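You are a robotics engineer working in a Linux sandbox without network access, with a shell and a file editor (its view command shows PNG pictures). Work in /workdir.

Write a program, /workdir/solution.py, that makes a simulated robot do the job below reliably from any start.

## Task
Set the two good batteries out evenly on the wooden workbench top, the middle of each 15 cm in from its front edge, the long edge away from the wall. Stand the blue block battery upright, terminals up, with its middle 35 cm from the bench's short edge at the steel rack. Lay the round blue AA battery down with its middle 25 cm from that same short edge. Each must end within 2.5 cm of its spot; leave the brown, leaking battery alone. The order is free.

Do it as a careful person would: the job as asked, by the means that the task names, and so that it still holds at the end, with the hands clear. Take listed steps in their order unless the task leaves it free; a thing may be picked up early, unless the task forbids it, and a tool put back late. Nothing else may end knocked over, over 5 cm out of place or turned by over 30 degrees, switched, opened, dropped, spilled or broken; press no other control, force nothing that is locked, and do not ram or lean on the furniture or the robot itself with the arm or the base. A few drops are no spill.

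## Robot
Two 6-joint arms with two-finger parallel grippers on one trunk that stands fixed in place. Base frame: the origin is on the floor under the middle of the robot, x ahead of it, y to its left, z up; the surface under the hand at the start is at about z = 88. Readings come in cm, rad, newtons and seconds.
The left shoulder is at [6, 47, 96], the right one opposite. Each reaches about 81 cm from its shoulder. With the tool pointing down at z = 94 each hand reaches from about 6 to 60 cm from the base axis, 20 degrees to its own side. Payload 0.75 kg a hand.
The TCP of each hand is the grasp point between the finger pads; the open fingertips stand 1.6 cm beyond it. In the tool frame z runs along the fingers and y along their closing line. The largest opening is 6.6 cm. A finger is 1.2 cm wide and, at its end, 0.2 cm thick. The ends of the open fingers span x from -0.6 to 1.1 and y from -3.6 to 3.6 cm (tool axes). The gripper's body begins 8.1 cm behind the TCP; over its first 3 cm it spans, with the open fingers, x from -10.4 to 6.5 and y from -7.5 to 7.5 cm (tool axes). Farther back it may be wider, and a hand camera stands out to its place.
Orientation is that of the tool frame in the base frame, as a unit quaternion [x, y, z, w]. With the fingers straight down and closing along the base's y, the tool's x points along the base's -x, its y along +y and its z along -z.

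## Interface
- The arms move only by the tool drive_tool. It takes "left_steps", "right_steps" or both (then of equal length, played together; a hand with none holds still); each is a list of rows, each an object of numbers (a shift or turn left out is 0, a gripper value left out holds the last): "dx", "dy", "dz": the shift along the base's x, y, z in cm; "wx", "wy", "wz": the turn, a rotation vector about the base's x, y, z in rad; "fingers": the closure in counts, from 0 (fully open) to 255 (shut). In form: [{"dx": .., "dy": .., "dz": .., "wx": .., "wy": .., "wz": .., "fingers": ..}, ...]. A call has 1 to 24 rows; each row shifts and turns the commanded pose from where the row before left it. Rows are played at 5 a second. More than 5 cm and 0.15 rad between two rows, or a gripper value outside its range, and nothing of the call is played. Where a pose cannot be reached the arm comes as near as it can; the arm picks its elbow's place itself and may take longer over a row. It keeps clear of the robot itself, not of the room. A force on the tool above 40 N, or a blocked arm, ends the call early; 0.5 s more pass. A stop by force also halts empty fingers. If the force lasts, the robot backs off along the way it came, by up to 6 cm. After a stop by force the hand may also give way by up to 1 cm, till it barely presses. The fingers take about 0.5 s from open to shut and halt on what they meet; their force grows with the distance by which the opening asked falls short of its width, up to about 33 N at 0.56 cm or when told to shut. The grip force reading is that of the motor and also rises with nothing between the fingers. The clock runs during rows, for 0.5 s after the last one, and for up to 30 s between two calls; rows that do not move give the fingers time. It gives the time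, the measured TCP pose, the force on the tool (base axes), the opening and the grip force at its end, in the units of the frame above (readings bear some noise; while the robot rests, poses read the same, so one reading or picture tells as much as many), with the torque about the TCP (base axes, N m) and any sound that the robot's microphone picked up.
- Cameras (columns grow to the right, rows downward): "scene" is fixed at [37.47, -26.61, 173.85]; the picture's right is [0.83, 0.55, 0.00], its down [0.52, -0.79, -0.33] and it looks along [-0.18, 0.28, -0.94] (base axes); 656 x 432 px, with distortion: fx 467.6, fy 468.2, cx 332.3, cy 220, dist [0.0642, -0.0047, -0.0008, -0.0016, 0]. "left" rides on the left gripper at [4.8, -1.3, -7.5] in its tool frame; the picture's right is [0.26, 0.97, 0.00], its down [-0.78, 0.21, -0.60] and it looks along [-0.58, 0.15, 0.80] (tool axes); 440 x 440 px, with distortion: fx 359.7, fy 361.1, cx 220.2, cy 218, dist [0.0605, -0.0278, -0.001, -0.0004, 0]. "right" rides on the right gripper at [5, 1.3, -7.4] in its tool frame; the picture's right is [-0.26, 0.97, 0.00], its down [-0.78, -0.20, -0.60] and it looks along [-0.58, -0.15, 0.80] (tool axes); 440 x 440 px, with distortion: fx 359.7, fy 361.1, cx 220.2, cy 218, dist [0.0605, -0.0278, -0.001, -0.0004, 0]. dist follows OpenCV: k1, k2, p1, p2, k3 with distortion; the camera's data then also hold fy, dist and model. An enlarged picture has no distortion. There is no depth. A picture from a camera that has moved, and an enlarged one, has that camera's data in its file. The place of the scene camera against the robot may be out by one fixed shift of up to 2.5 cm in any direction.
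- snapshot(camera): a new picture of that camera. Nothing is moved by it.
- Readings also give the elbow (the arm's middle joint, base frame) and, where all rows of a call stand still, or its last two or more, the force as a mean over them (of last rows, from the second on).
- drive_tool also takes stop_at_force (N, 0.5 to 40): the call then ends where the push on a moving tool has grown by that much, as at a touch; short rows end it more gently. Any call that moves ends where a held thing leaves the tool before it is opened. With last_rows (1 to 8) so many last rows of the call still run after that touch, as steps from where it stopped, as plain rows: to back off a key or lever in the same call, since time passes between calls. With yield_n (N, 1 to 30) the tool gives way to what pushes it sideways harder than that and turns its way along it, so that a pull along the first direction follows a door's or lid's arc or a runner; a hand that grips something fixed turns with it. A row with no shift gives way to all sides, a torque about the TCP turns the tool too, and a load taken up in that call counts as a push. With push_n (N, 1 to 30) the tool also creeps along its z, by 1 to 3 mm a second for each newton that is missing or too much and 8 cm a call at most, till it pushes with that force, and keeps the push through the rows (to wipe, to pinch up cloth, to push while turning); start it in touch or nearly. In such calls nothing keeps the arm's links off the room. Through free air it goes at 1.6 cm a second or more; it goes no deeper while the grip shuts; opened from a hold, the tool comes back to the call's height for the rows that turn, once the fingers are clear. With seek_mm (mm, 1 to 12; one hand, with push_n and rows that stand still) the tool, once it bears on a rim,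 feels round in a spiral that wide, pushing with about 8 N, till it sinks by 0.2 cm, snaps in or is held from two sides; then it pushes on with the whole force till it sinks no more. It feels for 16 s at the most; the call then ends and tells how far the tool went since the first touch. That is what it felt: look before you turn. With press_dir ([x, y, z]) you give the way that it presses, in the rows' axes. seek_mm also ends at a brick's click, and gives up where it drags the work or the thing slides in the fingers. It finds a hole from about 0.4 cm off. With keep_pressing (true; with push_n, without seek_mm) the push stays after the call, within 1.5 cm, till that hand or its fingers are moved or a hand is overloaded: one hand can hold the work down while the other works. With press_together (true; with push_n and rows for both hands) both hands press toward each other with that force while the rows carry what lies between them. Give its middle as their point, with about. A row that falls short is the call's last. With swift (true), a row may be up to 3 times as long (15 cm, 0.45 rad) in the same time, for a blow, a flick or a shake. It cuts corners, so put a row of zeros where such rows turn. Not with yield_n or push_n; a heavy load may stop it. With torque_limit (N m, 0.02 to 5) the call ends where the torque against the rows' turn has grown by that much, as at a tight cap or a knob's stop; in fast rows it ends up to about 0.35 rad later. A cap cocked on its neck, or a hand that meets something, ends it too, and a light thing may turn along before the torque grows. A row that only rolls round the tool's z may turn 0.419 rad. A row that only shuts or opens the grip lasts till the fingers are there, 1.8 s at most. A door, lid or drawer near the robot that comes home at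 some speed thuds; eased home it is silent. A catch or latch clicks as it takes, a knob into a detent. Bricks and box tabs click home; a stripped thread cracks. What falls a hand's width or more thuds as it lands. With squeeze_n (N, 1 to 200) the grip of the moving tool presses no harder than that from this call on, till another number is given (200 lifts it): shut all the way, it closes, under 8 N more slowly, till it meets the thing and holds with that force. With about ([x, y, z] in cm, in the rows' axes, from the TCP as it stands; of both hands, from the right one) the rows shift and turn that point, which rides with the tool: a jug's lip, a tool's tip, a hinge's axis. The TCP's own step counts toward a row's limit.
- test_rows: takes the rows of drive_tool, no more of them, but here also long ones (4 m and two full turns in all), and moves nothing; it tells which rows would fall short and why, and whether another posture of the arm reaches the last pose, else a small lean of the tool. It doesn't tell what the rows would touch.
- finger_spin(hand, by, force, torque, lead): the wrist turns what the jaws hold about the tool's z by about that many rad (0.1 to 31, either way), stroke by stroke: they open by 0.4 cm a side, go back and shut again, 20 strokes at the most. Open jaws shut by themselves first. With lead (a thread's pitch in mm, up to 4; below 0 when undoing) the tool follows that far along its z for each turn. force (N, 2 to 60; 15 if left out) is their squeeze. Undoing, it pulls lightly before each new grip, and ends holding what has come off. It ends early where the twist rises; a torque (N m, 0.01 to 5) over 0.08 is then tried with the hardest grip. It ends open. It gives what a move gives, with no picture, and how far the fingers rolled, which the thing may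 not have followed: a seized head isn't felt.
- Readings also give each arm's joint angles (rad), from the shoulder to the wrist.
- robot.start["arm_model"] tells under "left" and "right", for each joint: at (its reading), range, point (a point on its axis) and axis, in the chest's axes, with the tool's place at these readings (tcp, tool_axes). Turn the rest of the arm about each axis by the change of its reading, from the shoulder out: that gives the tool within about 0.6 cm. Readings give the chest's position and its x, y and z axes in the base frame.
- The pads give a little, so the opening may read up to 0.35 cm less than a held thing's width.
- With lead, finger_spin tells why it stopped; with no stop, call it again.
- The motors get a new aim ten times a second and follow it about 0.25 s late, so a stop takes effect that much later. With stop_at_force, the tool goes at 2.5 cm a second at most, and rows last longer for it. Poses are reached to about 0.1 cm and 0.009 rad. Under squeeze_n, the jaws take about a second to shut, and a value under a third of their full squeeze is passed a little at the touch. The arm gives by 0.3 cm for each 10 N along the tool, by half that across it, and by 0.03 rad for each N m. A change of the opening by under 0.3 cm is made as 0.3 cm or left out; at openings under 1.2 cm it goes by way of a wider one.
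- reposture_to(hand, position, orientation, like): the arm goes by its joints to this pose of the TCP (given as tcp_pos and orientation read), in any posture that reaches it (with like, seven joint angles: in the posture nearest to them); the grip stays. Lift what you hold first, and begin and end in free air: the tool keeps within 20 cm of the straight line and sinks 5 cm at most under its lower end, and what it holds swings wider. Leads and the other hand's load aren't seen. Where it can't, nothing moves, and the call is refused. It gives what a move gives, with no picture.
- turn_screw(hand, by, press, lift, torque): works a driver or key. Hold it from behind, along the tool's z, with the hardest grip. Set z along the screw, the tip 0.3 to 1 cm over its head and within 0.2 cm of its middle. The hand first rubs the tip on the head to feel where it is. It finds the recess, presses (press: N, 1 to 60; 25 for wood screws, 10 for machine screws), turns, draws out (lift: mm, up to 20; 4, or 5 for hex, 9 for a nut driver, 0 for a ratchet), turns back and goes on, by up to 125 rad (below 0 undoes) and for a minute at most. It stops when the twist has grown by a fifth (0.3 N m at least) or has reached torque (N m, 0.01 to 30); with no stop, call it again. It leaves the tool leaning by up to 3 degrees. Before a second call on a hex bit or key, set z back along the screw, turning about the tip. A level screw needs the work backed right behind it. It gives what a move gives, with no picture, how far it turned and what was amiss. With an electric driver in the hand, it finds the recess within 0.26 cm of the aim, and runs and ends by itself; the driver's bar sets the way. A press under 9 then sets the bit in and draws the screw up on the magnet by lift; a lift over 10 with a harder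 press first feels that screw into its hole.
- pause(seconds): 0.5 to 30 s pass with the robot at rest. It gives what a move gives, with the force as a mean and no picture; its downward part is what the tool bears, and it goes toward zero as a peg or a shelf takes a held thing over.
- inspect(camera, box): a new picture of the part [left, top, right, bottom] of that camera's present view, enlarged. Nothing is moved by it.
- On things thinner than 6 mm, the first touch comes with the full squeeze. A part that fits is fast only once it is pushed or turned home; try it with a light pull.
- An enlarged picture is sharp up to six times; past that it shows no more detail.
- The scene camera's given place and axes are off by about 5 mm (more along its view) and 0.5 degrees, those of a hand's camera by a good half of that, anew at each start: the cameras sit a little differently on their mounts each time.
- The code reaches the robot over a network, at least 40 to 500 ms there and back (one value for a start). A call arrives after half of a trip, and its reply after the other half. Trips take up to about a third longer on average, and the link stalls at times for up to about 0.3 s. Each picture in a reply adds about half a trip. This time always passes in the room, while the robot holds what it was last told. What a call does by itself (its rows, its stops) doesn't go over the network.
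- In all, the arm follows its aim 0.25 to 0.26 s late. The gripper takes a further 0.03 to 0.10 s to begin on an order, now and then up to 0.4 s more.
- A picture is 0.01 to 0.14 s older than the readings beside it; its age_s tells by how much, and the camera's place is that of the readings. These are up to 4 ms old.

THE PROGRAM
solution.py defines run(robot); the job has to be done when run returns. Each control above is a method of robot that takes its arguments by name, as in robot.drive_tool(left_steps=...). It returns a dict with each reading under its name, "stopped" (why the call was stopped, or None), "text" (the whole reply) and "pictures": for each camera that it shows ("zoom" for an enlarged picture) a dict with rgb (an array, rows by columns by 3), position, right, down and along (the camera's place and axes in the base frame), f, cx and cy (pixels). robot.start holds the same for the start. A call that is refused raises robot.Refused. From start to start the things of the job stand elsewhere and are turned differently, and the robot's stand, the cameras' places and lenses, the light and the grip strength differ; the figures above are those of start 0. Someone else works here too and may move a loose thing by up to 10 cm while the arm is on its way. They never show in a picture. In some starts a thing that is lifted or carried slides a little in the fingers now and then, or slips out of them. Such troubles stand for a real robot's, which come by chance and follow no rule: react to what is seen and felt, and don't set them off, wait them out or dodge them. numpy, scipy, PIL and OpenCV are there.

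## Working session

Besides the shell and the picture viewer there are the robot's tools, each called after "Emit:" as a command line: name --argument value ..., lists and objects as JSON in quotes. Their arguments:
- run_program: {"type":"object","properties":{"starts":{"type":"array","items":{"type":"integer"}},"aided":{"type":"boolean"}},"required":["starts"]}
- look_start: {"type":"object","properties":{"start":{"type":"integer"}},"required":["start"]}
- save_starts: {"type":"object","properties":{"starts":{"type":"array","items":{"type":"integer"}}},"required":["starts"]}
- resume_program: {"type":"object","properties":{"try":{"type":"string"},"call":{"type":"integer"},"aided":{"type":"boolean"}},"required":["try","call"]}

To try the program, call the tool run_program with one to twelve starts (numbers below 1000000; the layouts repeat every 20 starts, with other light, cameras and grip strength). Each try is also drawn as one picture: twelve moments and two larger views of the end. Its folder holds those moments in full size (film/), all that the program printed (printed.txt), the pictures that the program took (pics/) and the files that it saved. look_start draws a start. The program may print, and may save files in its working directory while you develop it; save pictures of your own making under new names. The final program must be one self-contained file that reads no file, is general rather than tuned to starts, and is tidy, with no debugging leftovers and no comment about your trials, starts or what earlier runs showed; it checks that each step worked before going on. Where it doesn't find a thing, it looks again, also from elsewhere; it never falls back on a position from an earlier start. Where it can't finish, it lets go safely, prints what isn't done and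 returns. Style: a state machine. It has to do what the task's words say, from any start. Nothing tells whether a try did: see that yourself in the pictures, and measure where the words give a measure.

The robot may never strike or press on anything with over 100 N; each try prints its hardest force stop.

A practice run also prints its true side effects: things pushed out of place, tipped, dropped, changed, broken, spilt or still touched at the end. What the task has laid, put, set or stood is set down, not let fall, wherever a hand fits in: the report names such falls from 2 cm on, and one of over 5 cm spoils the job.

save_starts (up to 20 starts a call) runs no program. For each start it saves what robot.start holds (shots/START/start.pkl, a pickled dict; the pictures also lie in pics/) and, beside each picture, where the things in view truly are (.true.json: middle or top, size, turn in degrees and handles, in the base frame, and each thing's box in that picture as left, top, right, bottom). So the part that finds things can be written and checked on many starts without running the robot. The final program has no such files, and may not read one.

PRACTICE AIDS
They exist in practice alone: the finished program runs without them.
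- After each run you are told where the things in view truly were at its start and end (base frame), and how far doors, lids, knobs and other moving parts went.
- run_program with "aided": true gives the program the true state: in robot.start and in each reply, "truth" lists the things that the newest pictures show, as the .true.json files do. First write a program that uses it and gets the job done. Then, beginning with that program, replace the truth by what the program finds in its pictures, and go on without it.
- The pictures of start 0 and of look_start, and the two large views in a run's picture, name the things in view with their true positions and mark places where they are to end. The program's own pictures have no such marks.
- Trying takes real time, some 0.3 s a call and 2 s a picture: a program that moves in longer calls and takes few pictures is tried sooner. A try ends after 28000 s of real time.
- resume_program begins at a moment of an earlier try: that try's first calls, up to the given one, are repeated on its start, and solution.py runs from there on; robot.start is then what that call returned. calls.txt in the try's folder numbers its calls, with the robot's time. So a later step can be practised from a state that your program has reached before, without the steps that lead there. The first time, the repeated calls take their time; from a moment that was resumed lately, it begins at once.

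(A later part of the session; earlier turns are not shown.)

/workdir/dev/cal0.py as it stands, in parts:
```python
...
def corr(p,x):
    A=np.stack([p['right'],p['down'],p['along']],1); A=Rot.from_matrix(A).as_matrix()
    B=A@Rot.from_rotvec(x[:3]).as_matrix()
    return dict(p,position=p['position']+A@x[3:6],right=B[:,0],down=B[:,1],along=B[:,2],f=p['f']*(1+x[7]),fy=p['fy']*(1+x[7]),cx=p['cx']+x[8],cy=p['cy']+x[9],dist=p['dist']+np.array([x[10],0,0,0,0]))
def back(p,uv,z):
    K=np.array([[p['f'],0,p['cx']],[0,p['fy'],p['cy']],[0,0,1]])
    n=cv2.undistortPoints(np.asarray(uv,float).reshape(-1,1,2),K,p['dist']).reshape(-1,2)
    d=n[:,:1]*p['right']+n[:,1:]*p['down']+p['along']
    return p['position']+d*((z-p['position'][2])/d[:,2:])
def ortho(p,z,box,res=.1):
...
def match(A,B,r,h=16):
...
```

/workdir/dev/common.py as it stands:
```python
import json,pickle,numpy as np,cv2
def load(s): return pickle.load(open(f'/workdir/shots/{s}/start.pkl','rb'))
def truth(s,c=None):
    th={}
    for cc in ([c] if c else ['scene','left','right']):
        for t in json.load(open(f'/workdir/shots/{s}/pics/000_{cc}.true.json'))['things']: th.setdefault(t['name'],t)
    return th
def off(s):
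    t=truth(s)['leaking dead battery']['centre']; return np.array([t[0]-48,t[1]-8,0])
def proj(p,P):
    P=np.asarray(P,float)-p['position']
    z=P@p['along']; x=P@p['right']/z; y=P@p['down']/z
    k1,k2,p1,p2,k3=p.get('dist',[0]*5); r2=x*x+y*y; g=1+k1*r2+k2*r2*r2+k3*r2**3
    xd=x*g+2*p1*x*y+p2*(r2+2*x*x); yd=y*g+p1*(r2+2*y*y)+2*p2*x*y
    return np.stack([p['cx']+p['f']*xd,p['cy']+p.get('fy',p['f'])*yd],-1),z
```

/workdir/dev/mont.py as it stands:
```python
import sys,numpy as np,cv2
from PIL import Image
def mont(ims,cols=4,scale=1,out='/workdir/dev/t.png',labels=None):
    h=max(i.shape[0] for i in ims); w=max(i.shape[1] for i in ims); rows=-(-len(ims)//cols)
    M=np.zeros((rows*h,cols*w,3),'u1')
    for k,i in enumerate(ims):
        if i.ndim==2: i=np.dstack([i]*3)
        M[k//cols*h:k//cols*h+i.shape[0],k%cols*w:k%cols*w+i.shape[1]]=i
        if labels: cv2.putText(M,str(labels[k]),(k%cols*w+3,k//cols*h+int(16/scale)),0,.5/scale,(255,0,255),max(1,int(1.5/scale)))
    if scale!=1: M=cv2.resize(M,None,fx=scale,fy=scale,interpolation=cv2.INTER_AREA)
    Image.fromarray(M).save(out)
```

```bash
cd /workdir/dev && sed -n '1,/^for run/p' cal0.py | head -n -1 > callib.py && cat > cal1.py <<'E'
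from callib import *
L=pickle.load(open('../runs/004_start8/log.pkl','rb'))
P=[(c,p) for r in L[1:] for c,p in r['pictures'].items()]
print([(i,c) for i,(c,p) in enumerate(P)])
P=[p for c,p in P]
box=(20,65,-38,10)
ids=[0,1,2,3,4,5,6,7,9,12,13]
ims=[]
for i in ids:
    X,Y=np.meshgrid(np.arange(box[0],box[1],.1),np.arange(box[2],box[3],.1),indexing='ij')
    uv,z=proj(P[i],np.stack([X,Y,X*0+88],-1))
    im=cv2.remap(P[i]['rgb'],uv.astype('f4'),None,cv2.INTER_LINEAR).copy()
    im[int((27.2-box[0])*10),::4]=(255,0,0); im[::4,int((-29.4-box[2])*10)]=(255,0,0)
    cv2.circle(im,(int((-22.5-box[2])*10),int((29-box[0])*10)),3,(255,0,0))
    ims.append(im)
mont(ims,4,.85,labels=ids)
for r in L:
    if 'right_joint angles' in r: print(r['right_joint angles'],r['right_contact_force'],r['right_ft_torque'])
E
python3 cal1.py
```

```text
[(0, 'right'), (1, 'right'), (2, 'right'), (3, 'right'), (4, 'right'), (5, 'right'), (6, 'right'), (7, 'right'), (8, 'right'), (9, 'right'), (10, 'right'), (11, 'right'), (12, 'right'), (13, 'right'), (14, 'scene'), (15, 'left'), (16, 'left'), (17, 'left'), (18, 'left'), (19, 'left'), (20, 'left'), (21, 'left'), (22, 'left'), (23, 'left')]
[1.042, 0.166, 0.0, 1.293, 0.002, 1.695, 1.042] [0.4, -0.3, 0.5] [0.08, -0.03, -0.01]
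[1.093, 0.145, 0.0, 1.346, 0.002, 1.677, 1.093] [10.6, 17.7, 7.1] [-0.33, 0.32, 0.05]
[0.948, -0.183, 0.0, 1.754, 0.003, 1.56, 0.949] [7.3, 12.0, 6.0] [-0.32, 0.11, -0.06]
[0.948, -0.185, 0.0, 1.948, 0.002, 1.347, 0.942] [0.6, 2.2, 6.0] [-0.27, 0.36, -0.06]
[1.009, -0.058, 0.0, 1.653, 0.0, 1.553, 1.534] [-5.6, -11.8, -6.2] [0.39, -0.23, 0.05]
[0.951, -0.007, 0.0, 1.581, -0.002, 1.566, 1.988] [-7.6, -10.3, -7.0] [0.14, -0.22, 0.04]
[0.85, -0.105, 0.0, 1.738, 0.173, 1.339, 2.395] [9.7, 13.0, 4.7] [-0.44, 0.22, 0.14]
[0.815, -0.14, 0.0, 1.695, 0.276, 1.716, 1.203] [1.7, 1.4, -7.9] [0.41, -0.22, -0.14]
[1.234, -0.318, 0.0, 1.908, -0.244, 1.456, 1.225] [5.4, 11.8, 5.5] [-0.4, 0.26, -0.11]
[1.573, -0.433, 0.0, 2.122, -0.792, 1.365, 1.524] [1.3, 11.9, 4.7] [-0.34, 0.12, -0.31]
[1.052, -0.403, 0.0, 1.894, -0.003, 1.637, 1.059] [-6.0, -7.7, -10.4] [0.29, -0.28, -0.02]
[0.932, 0.312, 0.0, 1.562, 0.005, 1.278, 0.934] [-10.2, -10.6, -0.7] [-0.42, 0.16, 0.0]
[0.93, 0.323, 0.0, 1.564, 0.007, 1.267, 0.93] [-5.6, -5.6, -5.3] [0.28, -0.36, -0.01]
[0.93, 0.323, 0.0, 1.545, 0.002, 1.286, 0.932] [2.6, 2.9, -0.6] [-0.28, 0.34, -0.06]
[0.981, -0.335, 0.0, 1.96, -0.002, 1.51, 0.983] [8.0, 9.8, 1.1] [0.41, -0.15, 0.03]
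[0.981, -0.335, 0.0, 1.96, -0.002, 1.51, 0.983] [8.4, 9.2, 2.2] [0.43, -0.14, -0.03]
[0.981, -0.335, 0.0, 1.96, -0.002, 1.51, 0.983] [7.9, 10.1, 1.9] [0.45, -0.16, 0.08]
[0.981, -0.335, 0.0, 1.96, -0.002, 1.51, 0.983] [6.9, 9.8, 1.8] [0.43, -0.16, -0.02]
[0.981, -0.335, 0.0, 1.96, -0.002, 1.51, 0.983] [7.8, 9.8, 2.4] [0.41, -0.17, 0.02]
[0.981, -0.335, 0.0, 1.96, -0.002, 1.51, 0.983] [7.3, 10.8, 2.1] [0.44, -0.11, 0.01]
[0.981, -0.335, 0.0, 1.96, -0.002, 1.51, 0.983] [7.1, 10.1, 1.9] [0.47, -0.15, 0.0]
[0.981, -0.335, 0.0, 1.96, -0.002, 1.51, 0.983] [7.7, 10.2, 1.9] [0.42, -0.18, 0.02]
[0.979, -0.335, 0.0, 1.962, -0.002, 1.51, 0.981] [-2.1, -2.0, -3.0] [0.2, -0.28, -0.03]
[0.979, -0.335, 0.0, 1.962, -0.002, 1.51, 0.981] [-2.6, -1.8, -2.8] [0.21, -0.26, -0.01]
```

View /workdir/dev/t.png

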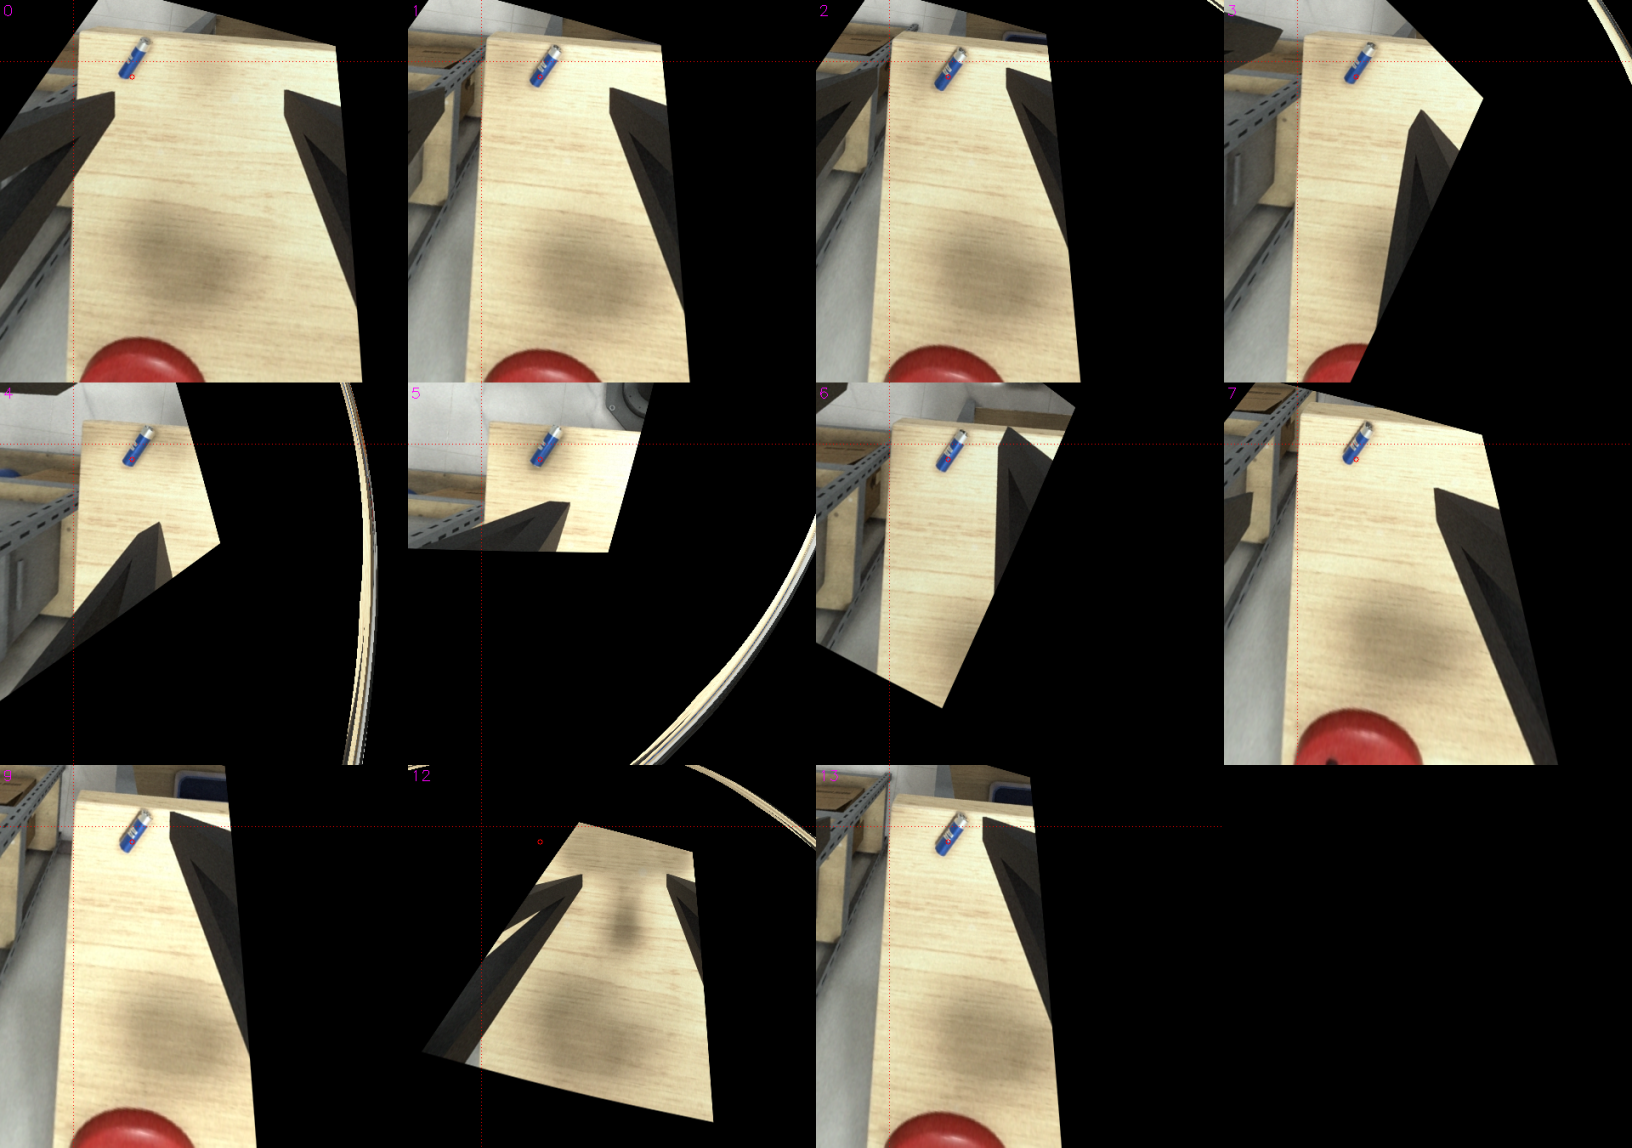

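```bash
cd /workdir/dev && cat > cal2.py <<'E'
from callib import *
J=[0,1,3,4,5,6]
def fk(m,q):
    T=np.eye(4)
    for j in J:
        a=np.array(m['axis'][j]); a/=np.linalg.norm(a); p=np.array(m['point'][j])+[0,0,96]
        E=np.eye(4); E[:3,:3]=Rot.from_rotvec(a*(q[j]-m['at'][j])).as_matrix(); E[:3,3]=p-E[:3,:3]@p
        T=T@E
    return T
def model(m,q,p,x):
    qq=np.array(q,float); qq[J]+=x[11:17]
    D=fk(m,qq)@np.linalg.inv(fk(m,q)); R=D[:3,:3]
    return corr(dict(p,position=R@p['position']+D[:3,3],right=R@p['right'],down=R@p['down'],along=R@p['along']),x)
def views(run,hand):
    L=pickle.load(open(f'../runs/{run}/log.pkl','rb')); out=[]
    for r in L:
        if hand+'_joint angles' in r: last=r
        if hand in r['pictures']: out.append((last[hand+'_joint angles'],r['pictures'][hand],last))
    return L[0]['arm_model'][hand],out
if __name__=='__main__':
 for run,hand,ids,box in [('004_start8','right',[0,1,2,3,4,5,6,7,8,10,13,14],(16,64,-42,8)),('003_start0','right',[0,1,2,3,4,5,6,7,8,10],(16,64,-42,8)),('004_start8','left',[0,1,2,3,4,6,9],(16,62,-10,48))]:
    m,V=views(run,hand)
    e=[(fk(m,q)@np.r_[np.array(m['tcp'])+[0,0,96],1])[:3]-r[hand+'_tcp_pos'] for q,p,r in V]; print('fk err',abs(np.array(e)).max(0))
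    x=np.zeros(17)
    for r in [30,8]:
        O={i:ortho(model(m,*V[i][:2],x),88+x[6],box) for i in ids}
        Ms={(i,j):match(O[i],O[j],r) for i,j in itertools.combinations(ids,2)}
        def res(x,pri):
            C={i:model(m,*V[i][:2],x) for i in ids}
            return np.concatenate([((back(C[i],m[:,:2],88+x[6])-back(C[j],m[:,2:],88+x[6]))[:,:2]).ravel()/.05 for (i,j),m in Ms.items() if len(m)]+[x/pri*3])
        for pri in ([np.array([.006]*3+[.3]*3+[1e-4,1e-5,1e-3,1e-3,1e-5]+[.03]*6),np.array([.006]*3+[.3]*3+[1,1e-5,1e-3,1e-3,1e-5]+[.03]*6)][:1 if r==30 else 3]):
            f=least_squares(res,x,loss='cauchy',f_scale=2,args=(pri,),x_scale=pri,max_nfev=25); x=f.x
            print(run,hand,r,len(f.fun)//2,'rot',np.degrees(x[:3]),'t',x[3:6],'z',x[6].round(2),'dq',np.degrees(x[11:]),'med',np.median(abs(f.fun))*.05)
    pickle.dump(Ms,open(f'ms_{run}_{hand}.pkl','wb'))
E
time python3 cal2.py
```

```text
fk err [0.076 0.027 0.049]
004_start8 right 30 6221 rot [ 0.047  3.568 -4.789] t [-0.462  0.089  0.323] z 0.0 dq [ 0.709  0.013  0.171 -3.506  0.505  2.743] med 0.03641867221213957
004_start8 right 8 6936 rot [ 0.052  2.015 -2.728] t [-0.237  0.078  0.306] z 0.0 dq [-1.211  0.013  0.182 -3.514  0.504  0.188] med 0.030040990485844077
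004_start8 right 8 6936 rot [ 0.097  2.62  -3.475] t [-0.352  0.136  0.291] z 0.21 dq [-1.49  -0.082  0.05  -3.594  0.618  1.072] med 0.028745451167601743
fk err [0.053 0.043 0.044]
003_start0 right 30 5853 rot [ 0.182 -3.654  5.237] t [0.8   0.565 0.402] z -0.0 dq [ 0.972  0.017  0.201 -2.887  0.394 -4.109] med 0.021443539840632297
003_start0 right 8 6264 rot [ 0.184 -3.576  5.119] t [0.793 0.563 0.404] z -0.0 dq [ 0.632 -0.005  0.221 -2.893  0.381 -3.956] med 0.018466488849288254
003_start0 right 8 6264 rot [ 0.171 -3.622  5.113] t [0.821 0.533 0.413] z -0.17 dq [ 0.393  0.103  0.31  -2.844  0.263 -3.958] med 0.01759982327329368
fk err [0.045 0.028 0.056]
004_start8 left 30 2317 rot [-0.036 -0.06  -0.07 ] t [ 0.26  -0.093 -0.629] z -0.0 dq [-0.598  0.381 -0.861  2.716 -3.284  0.067] med 0.019686353178254734
004_start8 left 8 2787 rot [-0.01  -0.073 -0.06 ] t [ 0.268 -0.062 -0.652] z -0.0 dq [-0.164  0.385 -0.828  2.708 -3.327  0.095] med 0.01469332212796104
004_start8 left 8 2787 rot [-0.008 -0.049 -0.073] t [ 0.238 -0.157 -0.551] z -0.32 dq [-0.277  0.501 -0.696  2.729 -3.466  0.117] med 0.01267408189657715
real	0m57.483s
user	1m5.600s
sys	0m0.220s
```

View /workdir/runs/004_start8/film.png

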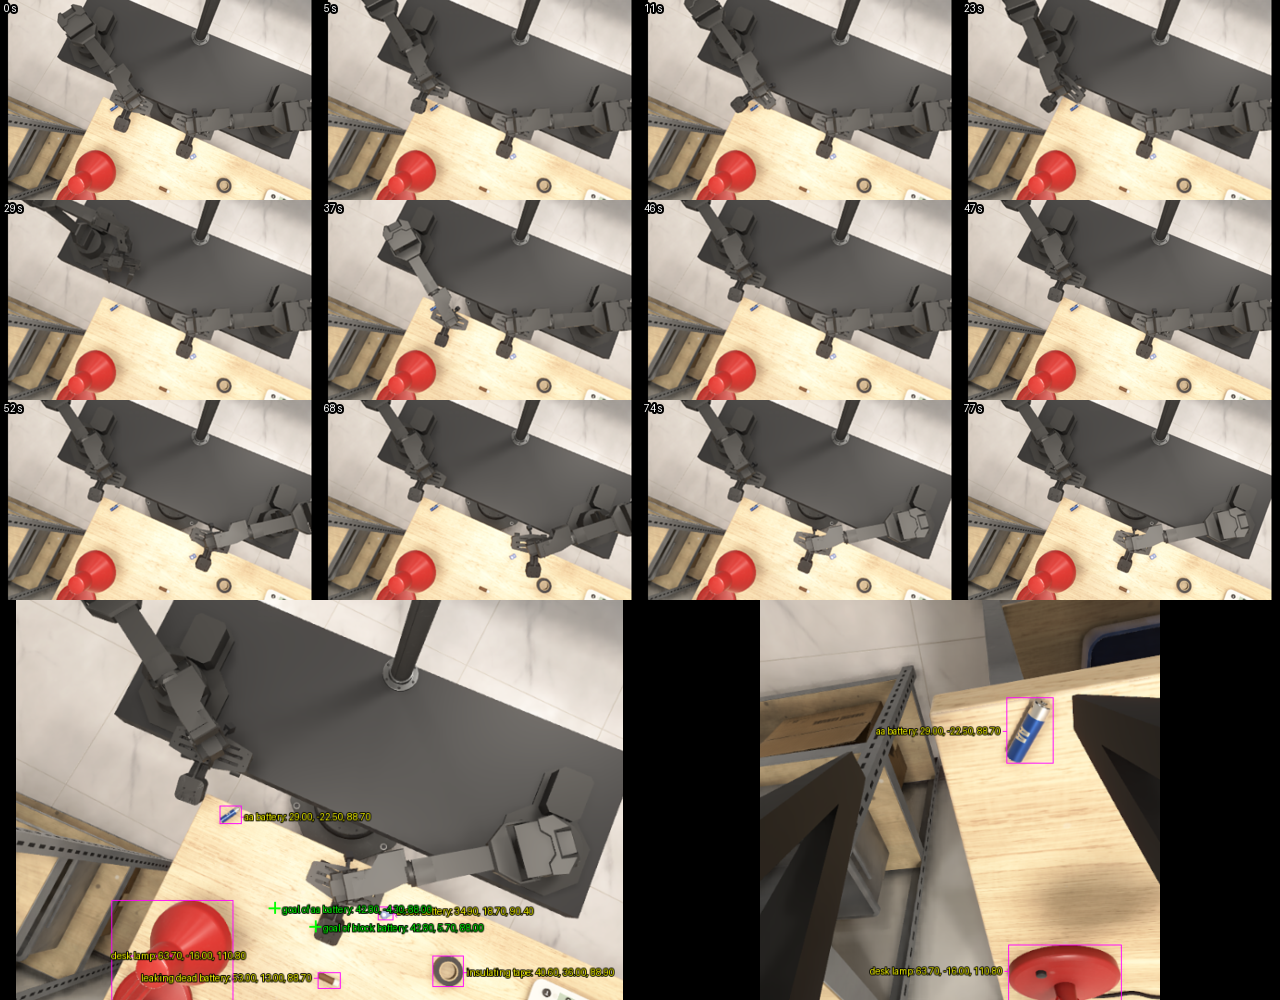

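```bash
cd /workdir && ls -la runs/004_start8/film
```

```text
total 3036
drwxr-xr-x 2 agent agent   4096 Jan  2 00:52 .
drwxr-xr-x 4 agent agent   4096 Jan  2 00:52 ..
-rw-r--r-- 1 agent agent 269441 Jan  1  1970 00_0s.png
-rw-r--r-- 1 agent agent 250938 Jan  1  1970 01_5s.png
-rw-r--r-- 1 agent agent 251308 Jan  1  1970 02_11s.png
-rw-r--r-- 1 agent agent 250839 Jan  1  1970 03_23s.png
-rw-r--r-- 1 agent agent 253971 Jan  1  1970 04_29s.png
-rw-r--r-- 1 agent agent 249233 Jan  1  1970 05_37s.png
-rw-r--r-- 1 agent agent 250768 Jan  1  1970 06_46s.png
-rw-r--r-- 1 agent agent 270693 Jan  1  1970 07_47s.png
-rw-r--r-- 1 agent agent 251848 Jan  1  1970 08_52s.png
-rw-r--r-- 1 agent agent 250804 Jan  1  1970 09_68s.png
-rw-r--r-- 1 agent agent 251273 Jan  1  1970 10_74s.png
-rw-r--r-- 1 agent agent 270220 Jan  1  1970 11_77s.png
```

```bash
cd /workdir && cat > dev/explib.py <<'E'
import numpy as np, pickle, time
from scipy.spatial.transform import Rotation as Rot
DOWN=np.diag([-1.,1,-1])
def ori(yaw,lean=0,roll=0):
    return Rot.from_euler('ZYX',[yaw,-lean,roll],degrees=True).as_matrix()@DOWN
class X:
  def __init__(s,robot):
    s.robot=robot; s.log=[robot.start]; s.cmd={}; s.sync(robot.start,'left'); s.sync(robot.start,'right')
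  def sync(s,r,h): s.cmd[h]=(np.array(r[h+'_tcp_pos']),Rot.from_quat(r[h+'_orientation']).as_matrix())
  def goto(s,h,p,R,fingers=None,snap=True,n=None,still=2,**kw):
    p0,R0=s.cmd[h]
    d=np.array(p)-p0; w=Rot.from_matrix(R@R0.T).as_rotvec()
    if n is None:
        n=int(max(3,np.ceil(np.linalg.norm(d)/2.2),np.ceil(np.linalg.norm(w)/.093)))
        u=np.diff((1-np.cos(np.linspace(0,np.pi,n+1)))/2)
    else: u=np.ones(n)/n
    rows=[dict(zip(['dx','dy','dz','wx','wy','wz'],map(float,np.r_[d,w]*k))) for k in u]+[{'dx':0}]*still
    if fingers is not None: rows[0]['fingers']=fingers
    for i in range(0,len(rows),24): r=s.robot.drive_tool(**{h+'_steps':rows[i:i+24]},**kw)
    s.cmd[h]=(np.array(p,float),R)
    e=np.degrees(Rot.from_matrix(Rot.from_quat(r[h+'_orientation']).as_matrix()@R.T).magnitude())
    print(h,np.round(p,2),'err',np.round(np.array(r[h+'_tcp_pos'])-p,2),round(e,1),r[h+'_contact_force'],r[h+'_width'],r['stopped'] and r['stopped'][:70],r['time_s'])
    if r['stopped']: s.sync(r,h)
    s.log.append(r)
    if snap: s.snap(h)
    return r
  def snap(s,c): s.log.append(s.robot.snapshot(camera=c))
  def save(s): pickle.dump(s.log,open('log.pkl','wb'))
E
cat dev/explib.py > solution.py; cat >> solution.py <<'E'
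def run(robot):
    x=X(robot); g=x.goto
    p=x.cmd['right'][0]; g('right',[20,p[1],p[2]],ori(0))
    g('right',[24,-12,104],ori(0))
    g('left',[24,22,108],ori(-90,50))
    x.snap('scene')
    g('right',[24,-12,104],ori(-90),snap=False); x.snap('left')
    g('right',[24,-12,104],ori(0),snap=False,fingers=185); x.snap('left'); x.snap('right')
    g('left',[24,25,110],ori(0))
    g('right',[31,-12,92.5],ori(0),fingers=185)
    for z in np.arange(92,88.4,-.4): g('right',[31,-12,z],ori(0),snap=False,n=1)
    g('right',[31,-12,93],ori(0))
    g('right',[31,-12,92],ori(0),snap=False,n=2)
    g('right',[31,-12,88],ori(0),n=10,still=0,stop_at_force=4)
    g('right',[31,-12,94],ori(0))
    g('right',[31,-12,93],ori(0),snap=False,n=2)
    g('right',[31,-12,88],ori(0),n=20,still=0,stop_at_force=3)
    g('right',[31,-12,94],ori(0))
    g('right',[31,-12,88],ori(0),n=20,still=0,stop_at_force=8)
    g('right',[31,-12,94],ori(0))
    x.save()
E
```

```text
(no output)
```

Emit:
run_program --starts '[0]'

```text
start 0: the program ran to its end; ended at 62 s after 41 calls; force stops 0; side effects: none; picture: runs/005_start0/film.png
truly, at the start (base frame, cm): block battery middle [40.7, 10.2, 90.4], turned 112.0 degrees; workbench top top [52.6, 45.0, 88.0], turned -90.0 degrees; aa battery middle [30.3, -29.5, 88.7], turned -30.0 degrees; leaking dead battery middle [48.0, 8.0, 88.7], turned -90.0 degrees; desk lamp middle [58.7, -21.0, 110.8], turned -110.0 degrees; insulating tape middle [35.6, 31.0, 88.9], turned -90.0 degrees; desk lamp switch middle [63.8, -27.9, 90.2], slid to -0.0 (shut 0.0, open 0.2)
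truly, at the end (base frame, cm): block battery middle [40.7, 10.2, 90.4], turned 112.0 degrees; workbench top top [52.6, 45.0, 88.0], turned -90.0 degrees; aa battery middle [30.3, -29.5, 88.7], turned -30.0 degrees; insulating tape middle [35.6, 31.0, 88.9], turned -90.0 degrees; leaking dead battery middle [48.0, 8.0, 88.7], turned -90.0 degrees; desk lamp middle [58.7, -21.0, 110.8], turned -110.0 degrees; kitchen scale tare button middle [31.0, 51.5, 89.9], slid to -0.0 (shut 0.0, open 0.2); kitchen scale middle [39.6, 57.0, 88.9], turned -90.0 degrees
truly, parts that move: desk lamp switch slides from 0 (shut) to 2 (open) mm: -0 at the start, -0 to -0 on the way, -0 at the end; kitchen scale tare button slides from 0 (shut) to 2 (open) mm: -0 at the start, -0 to -0 on the way, -0 at the end
right [ 20.   -17.76 107.98] err [ 0.2   0.24 -0.26] 0.8 [7.1, 12.0, 5.0] 6.59 None 2.1
right [ 24 -12 104] err [-0.33 -0.39  0.25] 0.2 [-7.1, -11.5, -5.1] 6.59 None 4.5
left [ 24  22 108] err [0.12 0.09 0.41] 2.2 [7.7, -8.1, 2.4] 6.59 None 10.0
right [ 24 -12 104] err [-0.11 -0.16  0.22] 1.2 [-2.7, -8.4, -3.9] 6.59 None 15.5
right [ 24 -12 104] err [-0.07  0.02 -0.11] 0.6 [-0.5, -1.1, -1.9] 1.81 None 20.5
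left [ 24  25 110] err [-0.31  0.28  0.64] 0.8 [-7.9, 8.0, -9.6] 6.59 None 26.4
right [ 31.  -12.   92.5] err [-0.19  0.02  0.52] 0.6 [-1.2, 1.0, 5.8] 1.81 None 29.5
right [ 31. -12.  92.] err [-0.17 -0.01  0.51] 0.6 [0.6, 2.2, 6.5] 1.81 None 31.3
right [ 31.  -12.   91.6] err [-0.15 -0.06  0.53] 0.6 [-0.1, 2.4, 6.9] 1.81 None 32.7
right [ 31.  -12.   91.2] err [-0.16 -0.05  0.64] 0.6 [1.9, 2.4, 5.2] 1.81 None 34.1
right [ 31.  -12.   90.8] err [-0.15 -0.05  0.6 ] 0.7 [0.0, 2.3, 4.8] 1.81 None 35.5
right [ 31.  -12.   90.4] err [-0.2  -0.1   0.49] 0.6 [-0.3, -0.7, 4.9] 1.81 None 36.9
right [ 31. -12.  90.] err [-0.16 -0.06  0.53] 0.6 [1.5, 2.5, 7.7] 1.81 None 38.3
right [ 31.  -12.   89.6] err [-0.14 -0.07  0.51] 0.6 [1.4, 1.9, 5.5] 1.81 None 39.7
right [ 31.  -12.   89.2] err [-0.11 -0.03  0.61] 0.6 [1.4, 3.2, 10.6] 1.78 None 41.1
right [ 31.  -12.   88.8] err [-0.1  0.   1. ] 0.7 [2.2, 4.5, 18.8] 1.73 None 42.5
right [ 31 -12  93] err [-0.36 -0.37 -1.48] 1.7 [-0.5, 0.5, -8.9] 1.81 None 44.3
right [ 31 -12  92] err [-0.15 -0.13 -0.56] 0.7 [7.8, 11.2, 1.0] 1.81 None 46.4
right [ 31 -12  88] err [-0.27 -0.32  2.44] 0.3 [-6.6, -9.1, -3.6] 1.81 stopped in row 6 (right hand): the force on the tool changed by as muc 48.4
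right [ 31 -12  94] err [-0.02  0.01 -1.16] 1.7 [-0.2, -0.3, -8.7] 1.81 None 50.7
right [ 31 -12  93] err [ 0.13  0.22 -0.26] 0.8 [8.4, 12.5, 1.1] 1.81 None 52.7
right [ 31 -12  88] err [0.04 0.03 3.52] 0.3 [-6.4, -7.9, -4.0] 1.81 stopped in row 9 (right hand): the force on the tool changed by as muc 55.3
right [ 31 -12  94] err [-0.02 -0.09 -1.1 ] 1.2 [0.9, 2.2, -8.8] 1.81 None 57.5
right [ 31 -12  88] err [0.1  0.09 4.91] 0.6 [5.1, 7.9, 2.8] 1.81 stopped in row 3 (right hand): the force on the tool changed by as muc 59.4
right [ 31 -12  94] err [-0.01  0.07 -1.08] 0.5 [4.7, 7.1, -6.1] 1.81 None 61.7
```

```bash
cd /workdir/dev && cat > a5.py <<'E'
from common import *
from mont import *
L=pickle.load(open('../runs/005_start0/log.pkl','rb'))
P=[(c,p) for r in L[1:] for c,p in r['pictures'].items()]
print([(i,c) for i,(c,p) in enumerate(P)])
ims=[]
for i in [2,4,5]:
    p=P[i][1]
    U,Z=np.meshgrid(np.arange(4,44,.08),np.arange(130,88,-.08))
    uv,z=proj(p,np.stack([U,U*0-12,Z],-1))
    im=(255*(cv2.remap(p['rgb'],uv.astype('f4'),None,cv2.INTER_LINEAR)/255)**.6).astype('u1')
    for x in range(4,44,5): im[::3,int((x-4)/.08)]=(255,0,0) if x==24 else (0,160,255)
    for z in range(89,130,5): im[int((130-z)/.08),::3]=(255,0,0) if z==104 else (0,160,255)
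    ims.append(im)
ims+=[P[i][1]['rgb'] for i in (6,8,9)]
mont(ims,3)
E
python3 a5.py
```

```text
[(0, 'right'), (1, 'right'), (2, 'left'), (3, 'scene'), (4, 'left'), (5, 'left'), (6, 'right'), (7, 'left'), (8, 'right'), (9, 'right'), (10, 'right'), (11, 'right'), (12, 'right'), (13, 'right'), (14, 'right'), (15, 'right')]
```

View /workdir/dev/t.png

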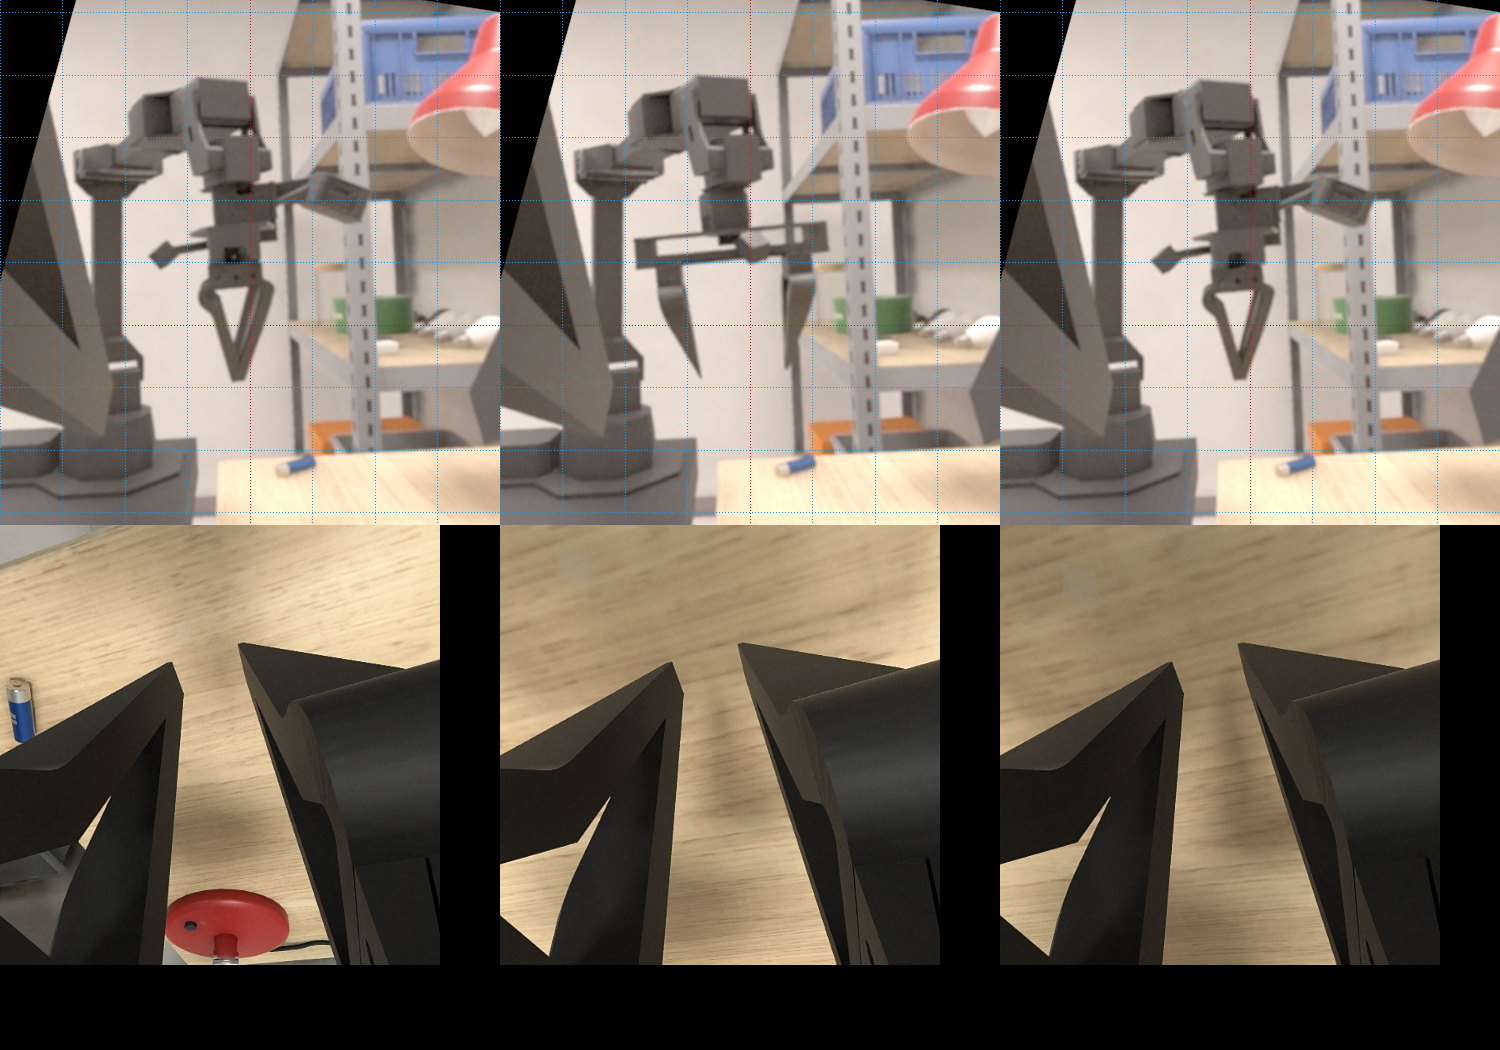

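```bash
cd /workdir && cat > dev/survey_exp.py <<'E'
def run(robot):
    x=X(robot); g=x.goto
    p=x.cmd['right'][0]; g('right',[20,p[1],p[2]],ori(0),snap=False)
    g('right',[20,-26,108],ori(0))
    g('left',[22,28,108],ori(0))
    x.snap('scene')
    for p,o in [((20,-22,124),(10,45,0)),((21,-24,100),(10,20,0)),((25,-22,104),(-40,-12,0)),((30,-17,106),(-90,-15,0)),((31,-6,102),(-90,10,0)),
                ((27,-8,102),(0,0,0)),((26,-6,104),(50,5,0)),((26,-14,100),(15,15,20)),((20,-26,108),(0,0,0))]:
        g('right',p,ori(*o))
    for p,o in [((30,16,104),(45,-5,0)),((28,20,100),(0,20,-15)),((30,12,102),(-35,0,0)),((32,8,100),(-50,25,15)),((33,18,106),(-90,-10,0)),
                ((40,22,122),(-80,45,0)),((24,16,124),(-50,45,0)),((22,28,108),(0,0,0))]:
        g('left',p,ori(*o))
    x.save()
E
cat dev/explib.py dev/survey_exp.py > solution.py; sed -i 's/^    print(h,np.round/    if r["stopped"] or np.abs(np.array(r[h+"_tcp_pos"])-p).max()>1.2: print(h,np.round/' solution.py
```

```text
(no output)
```

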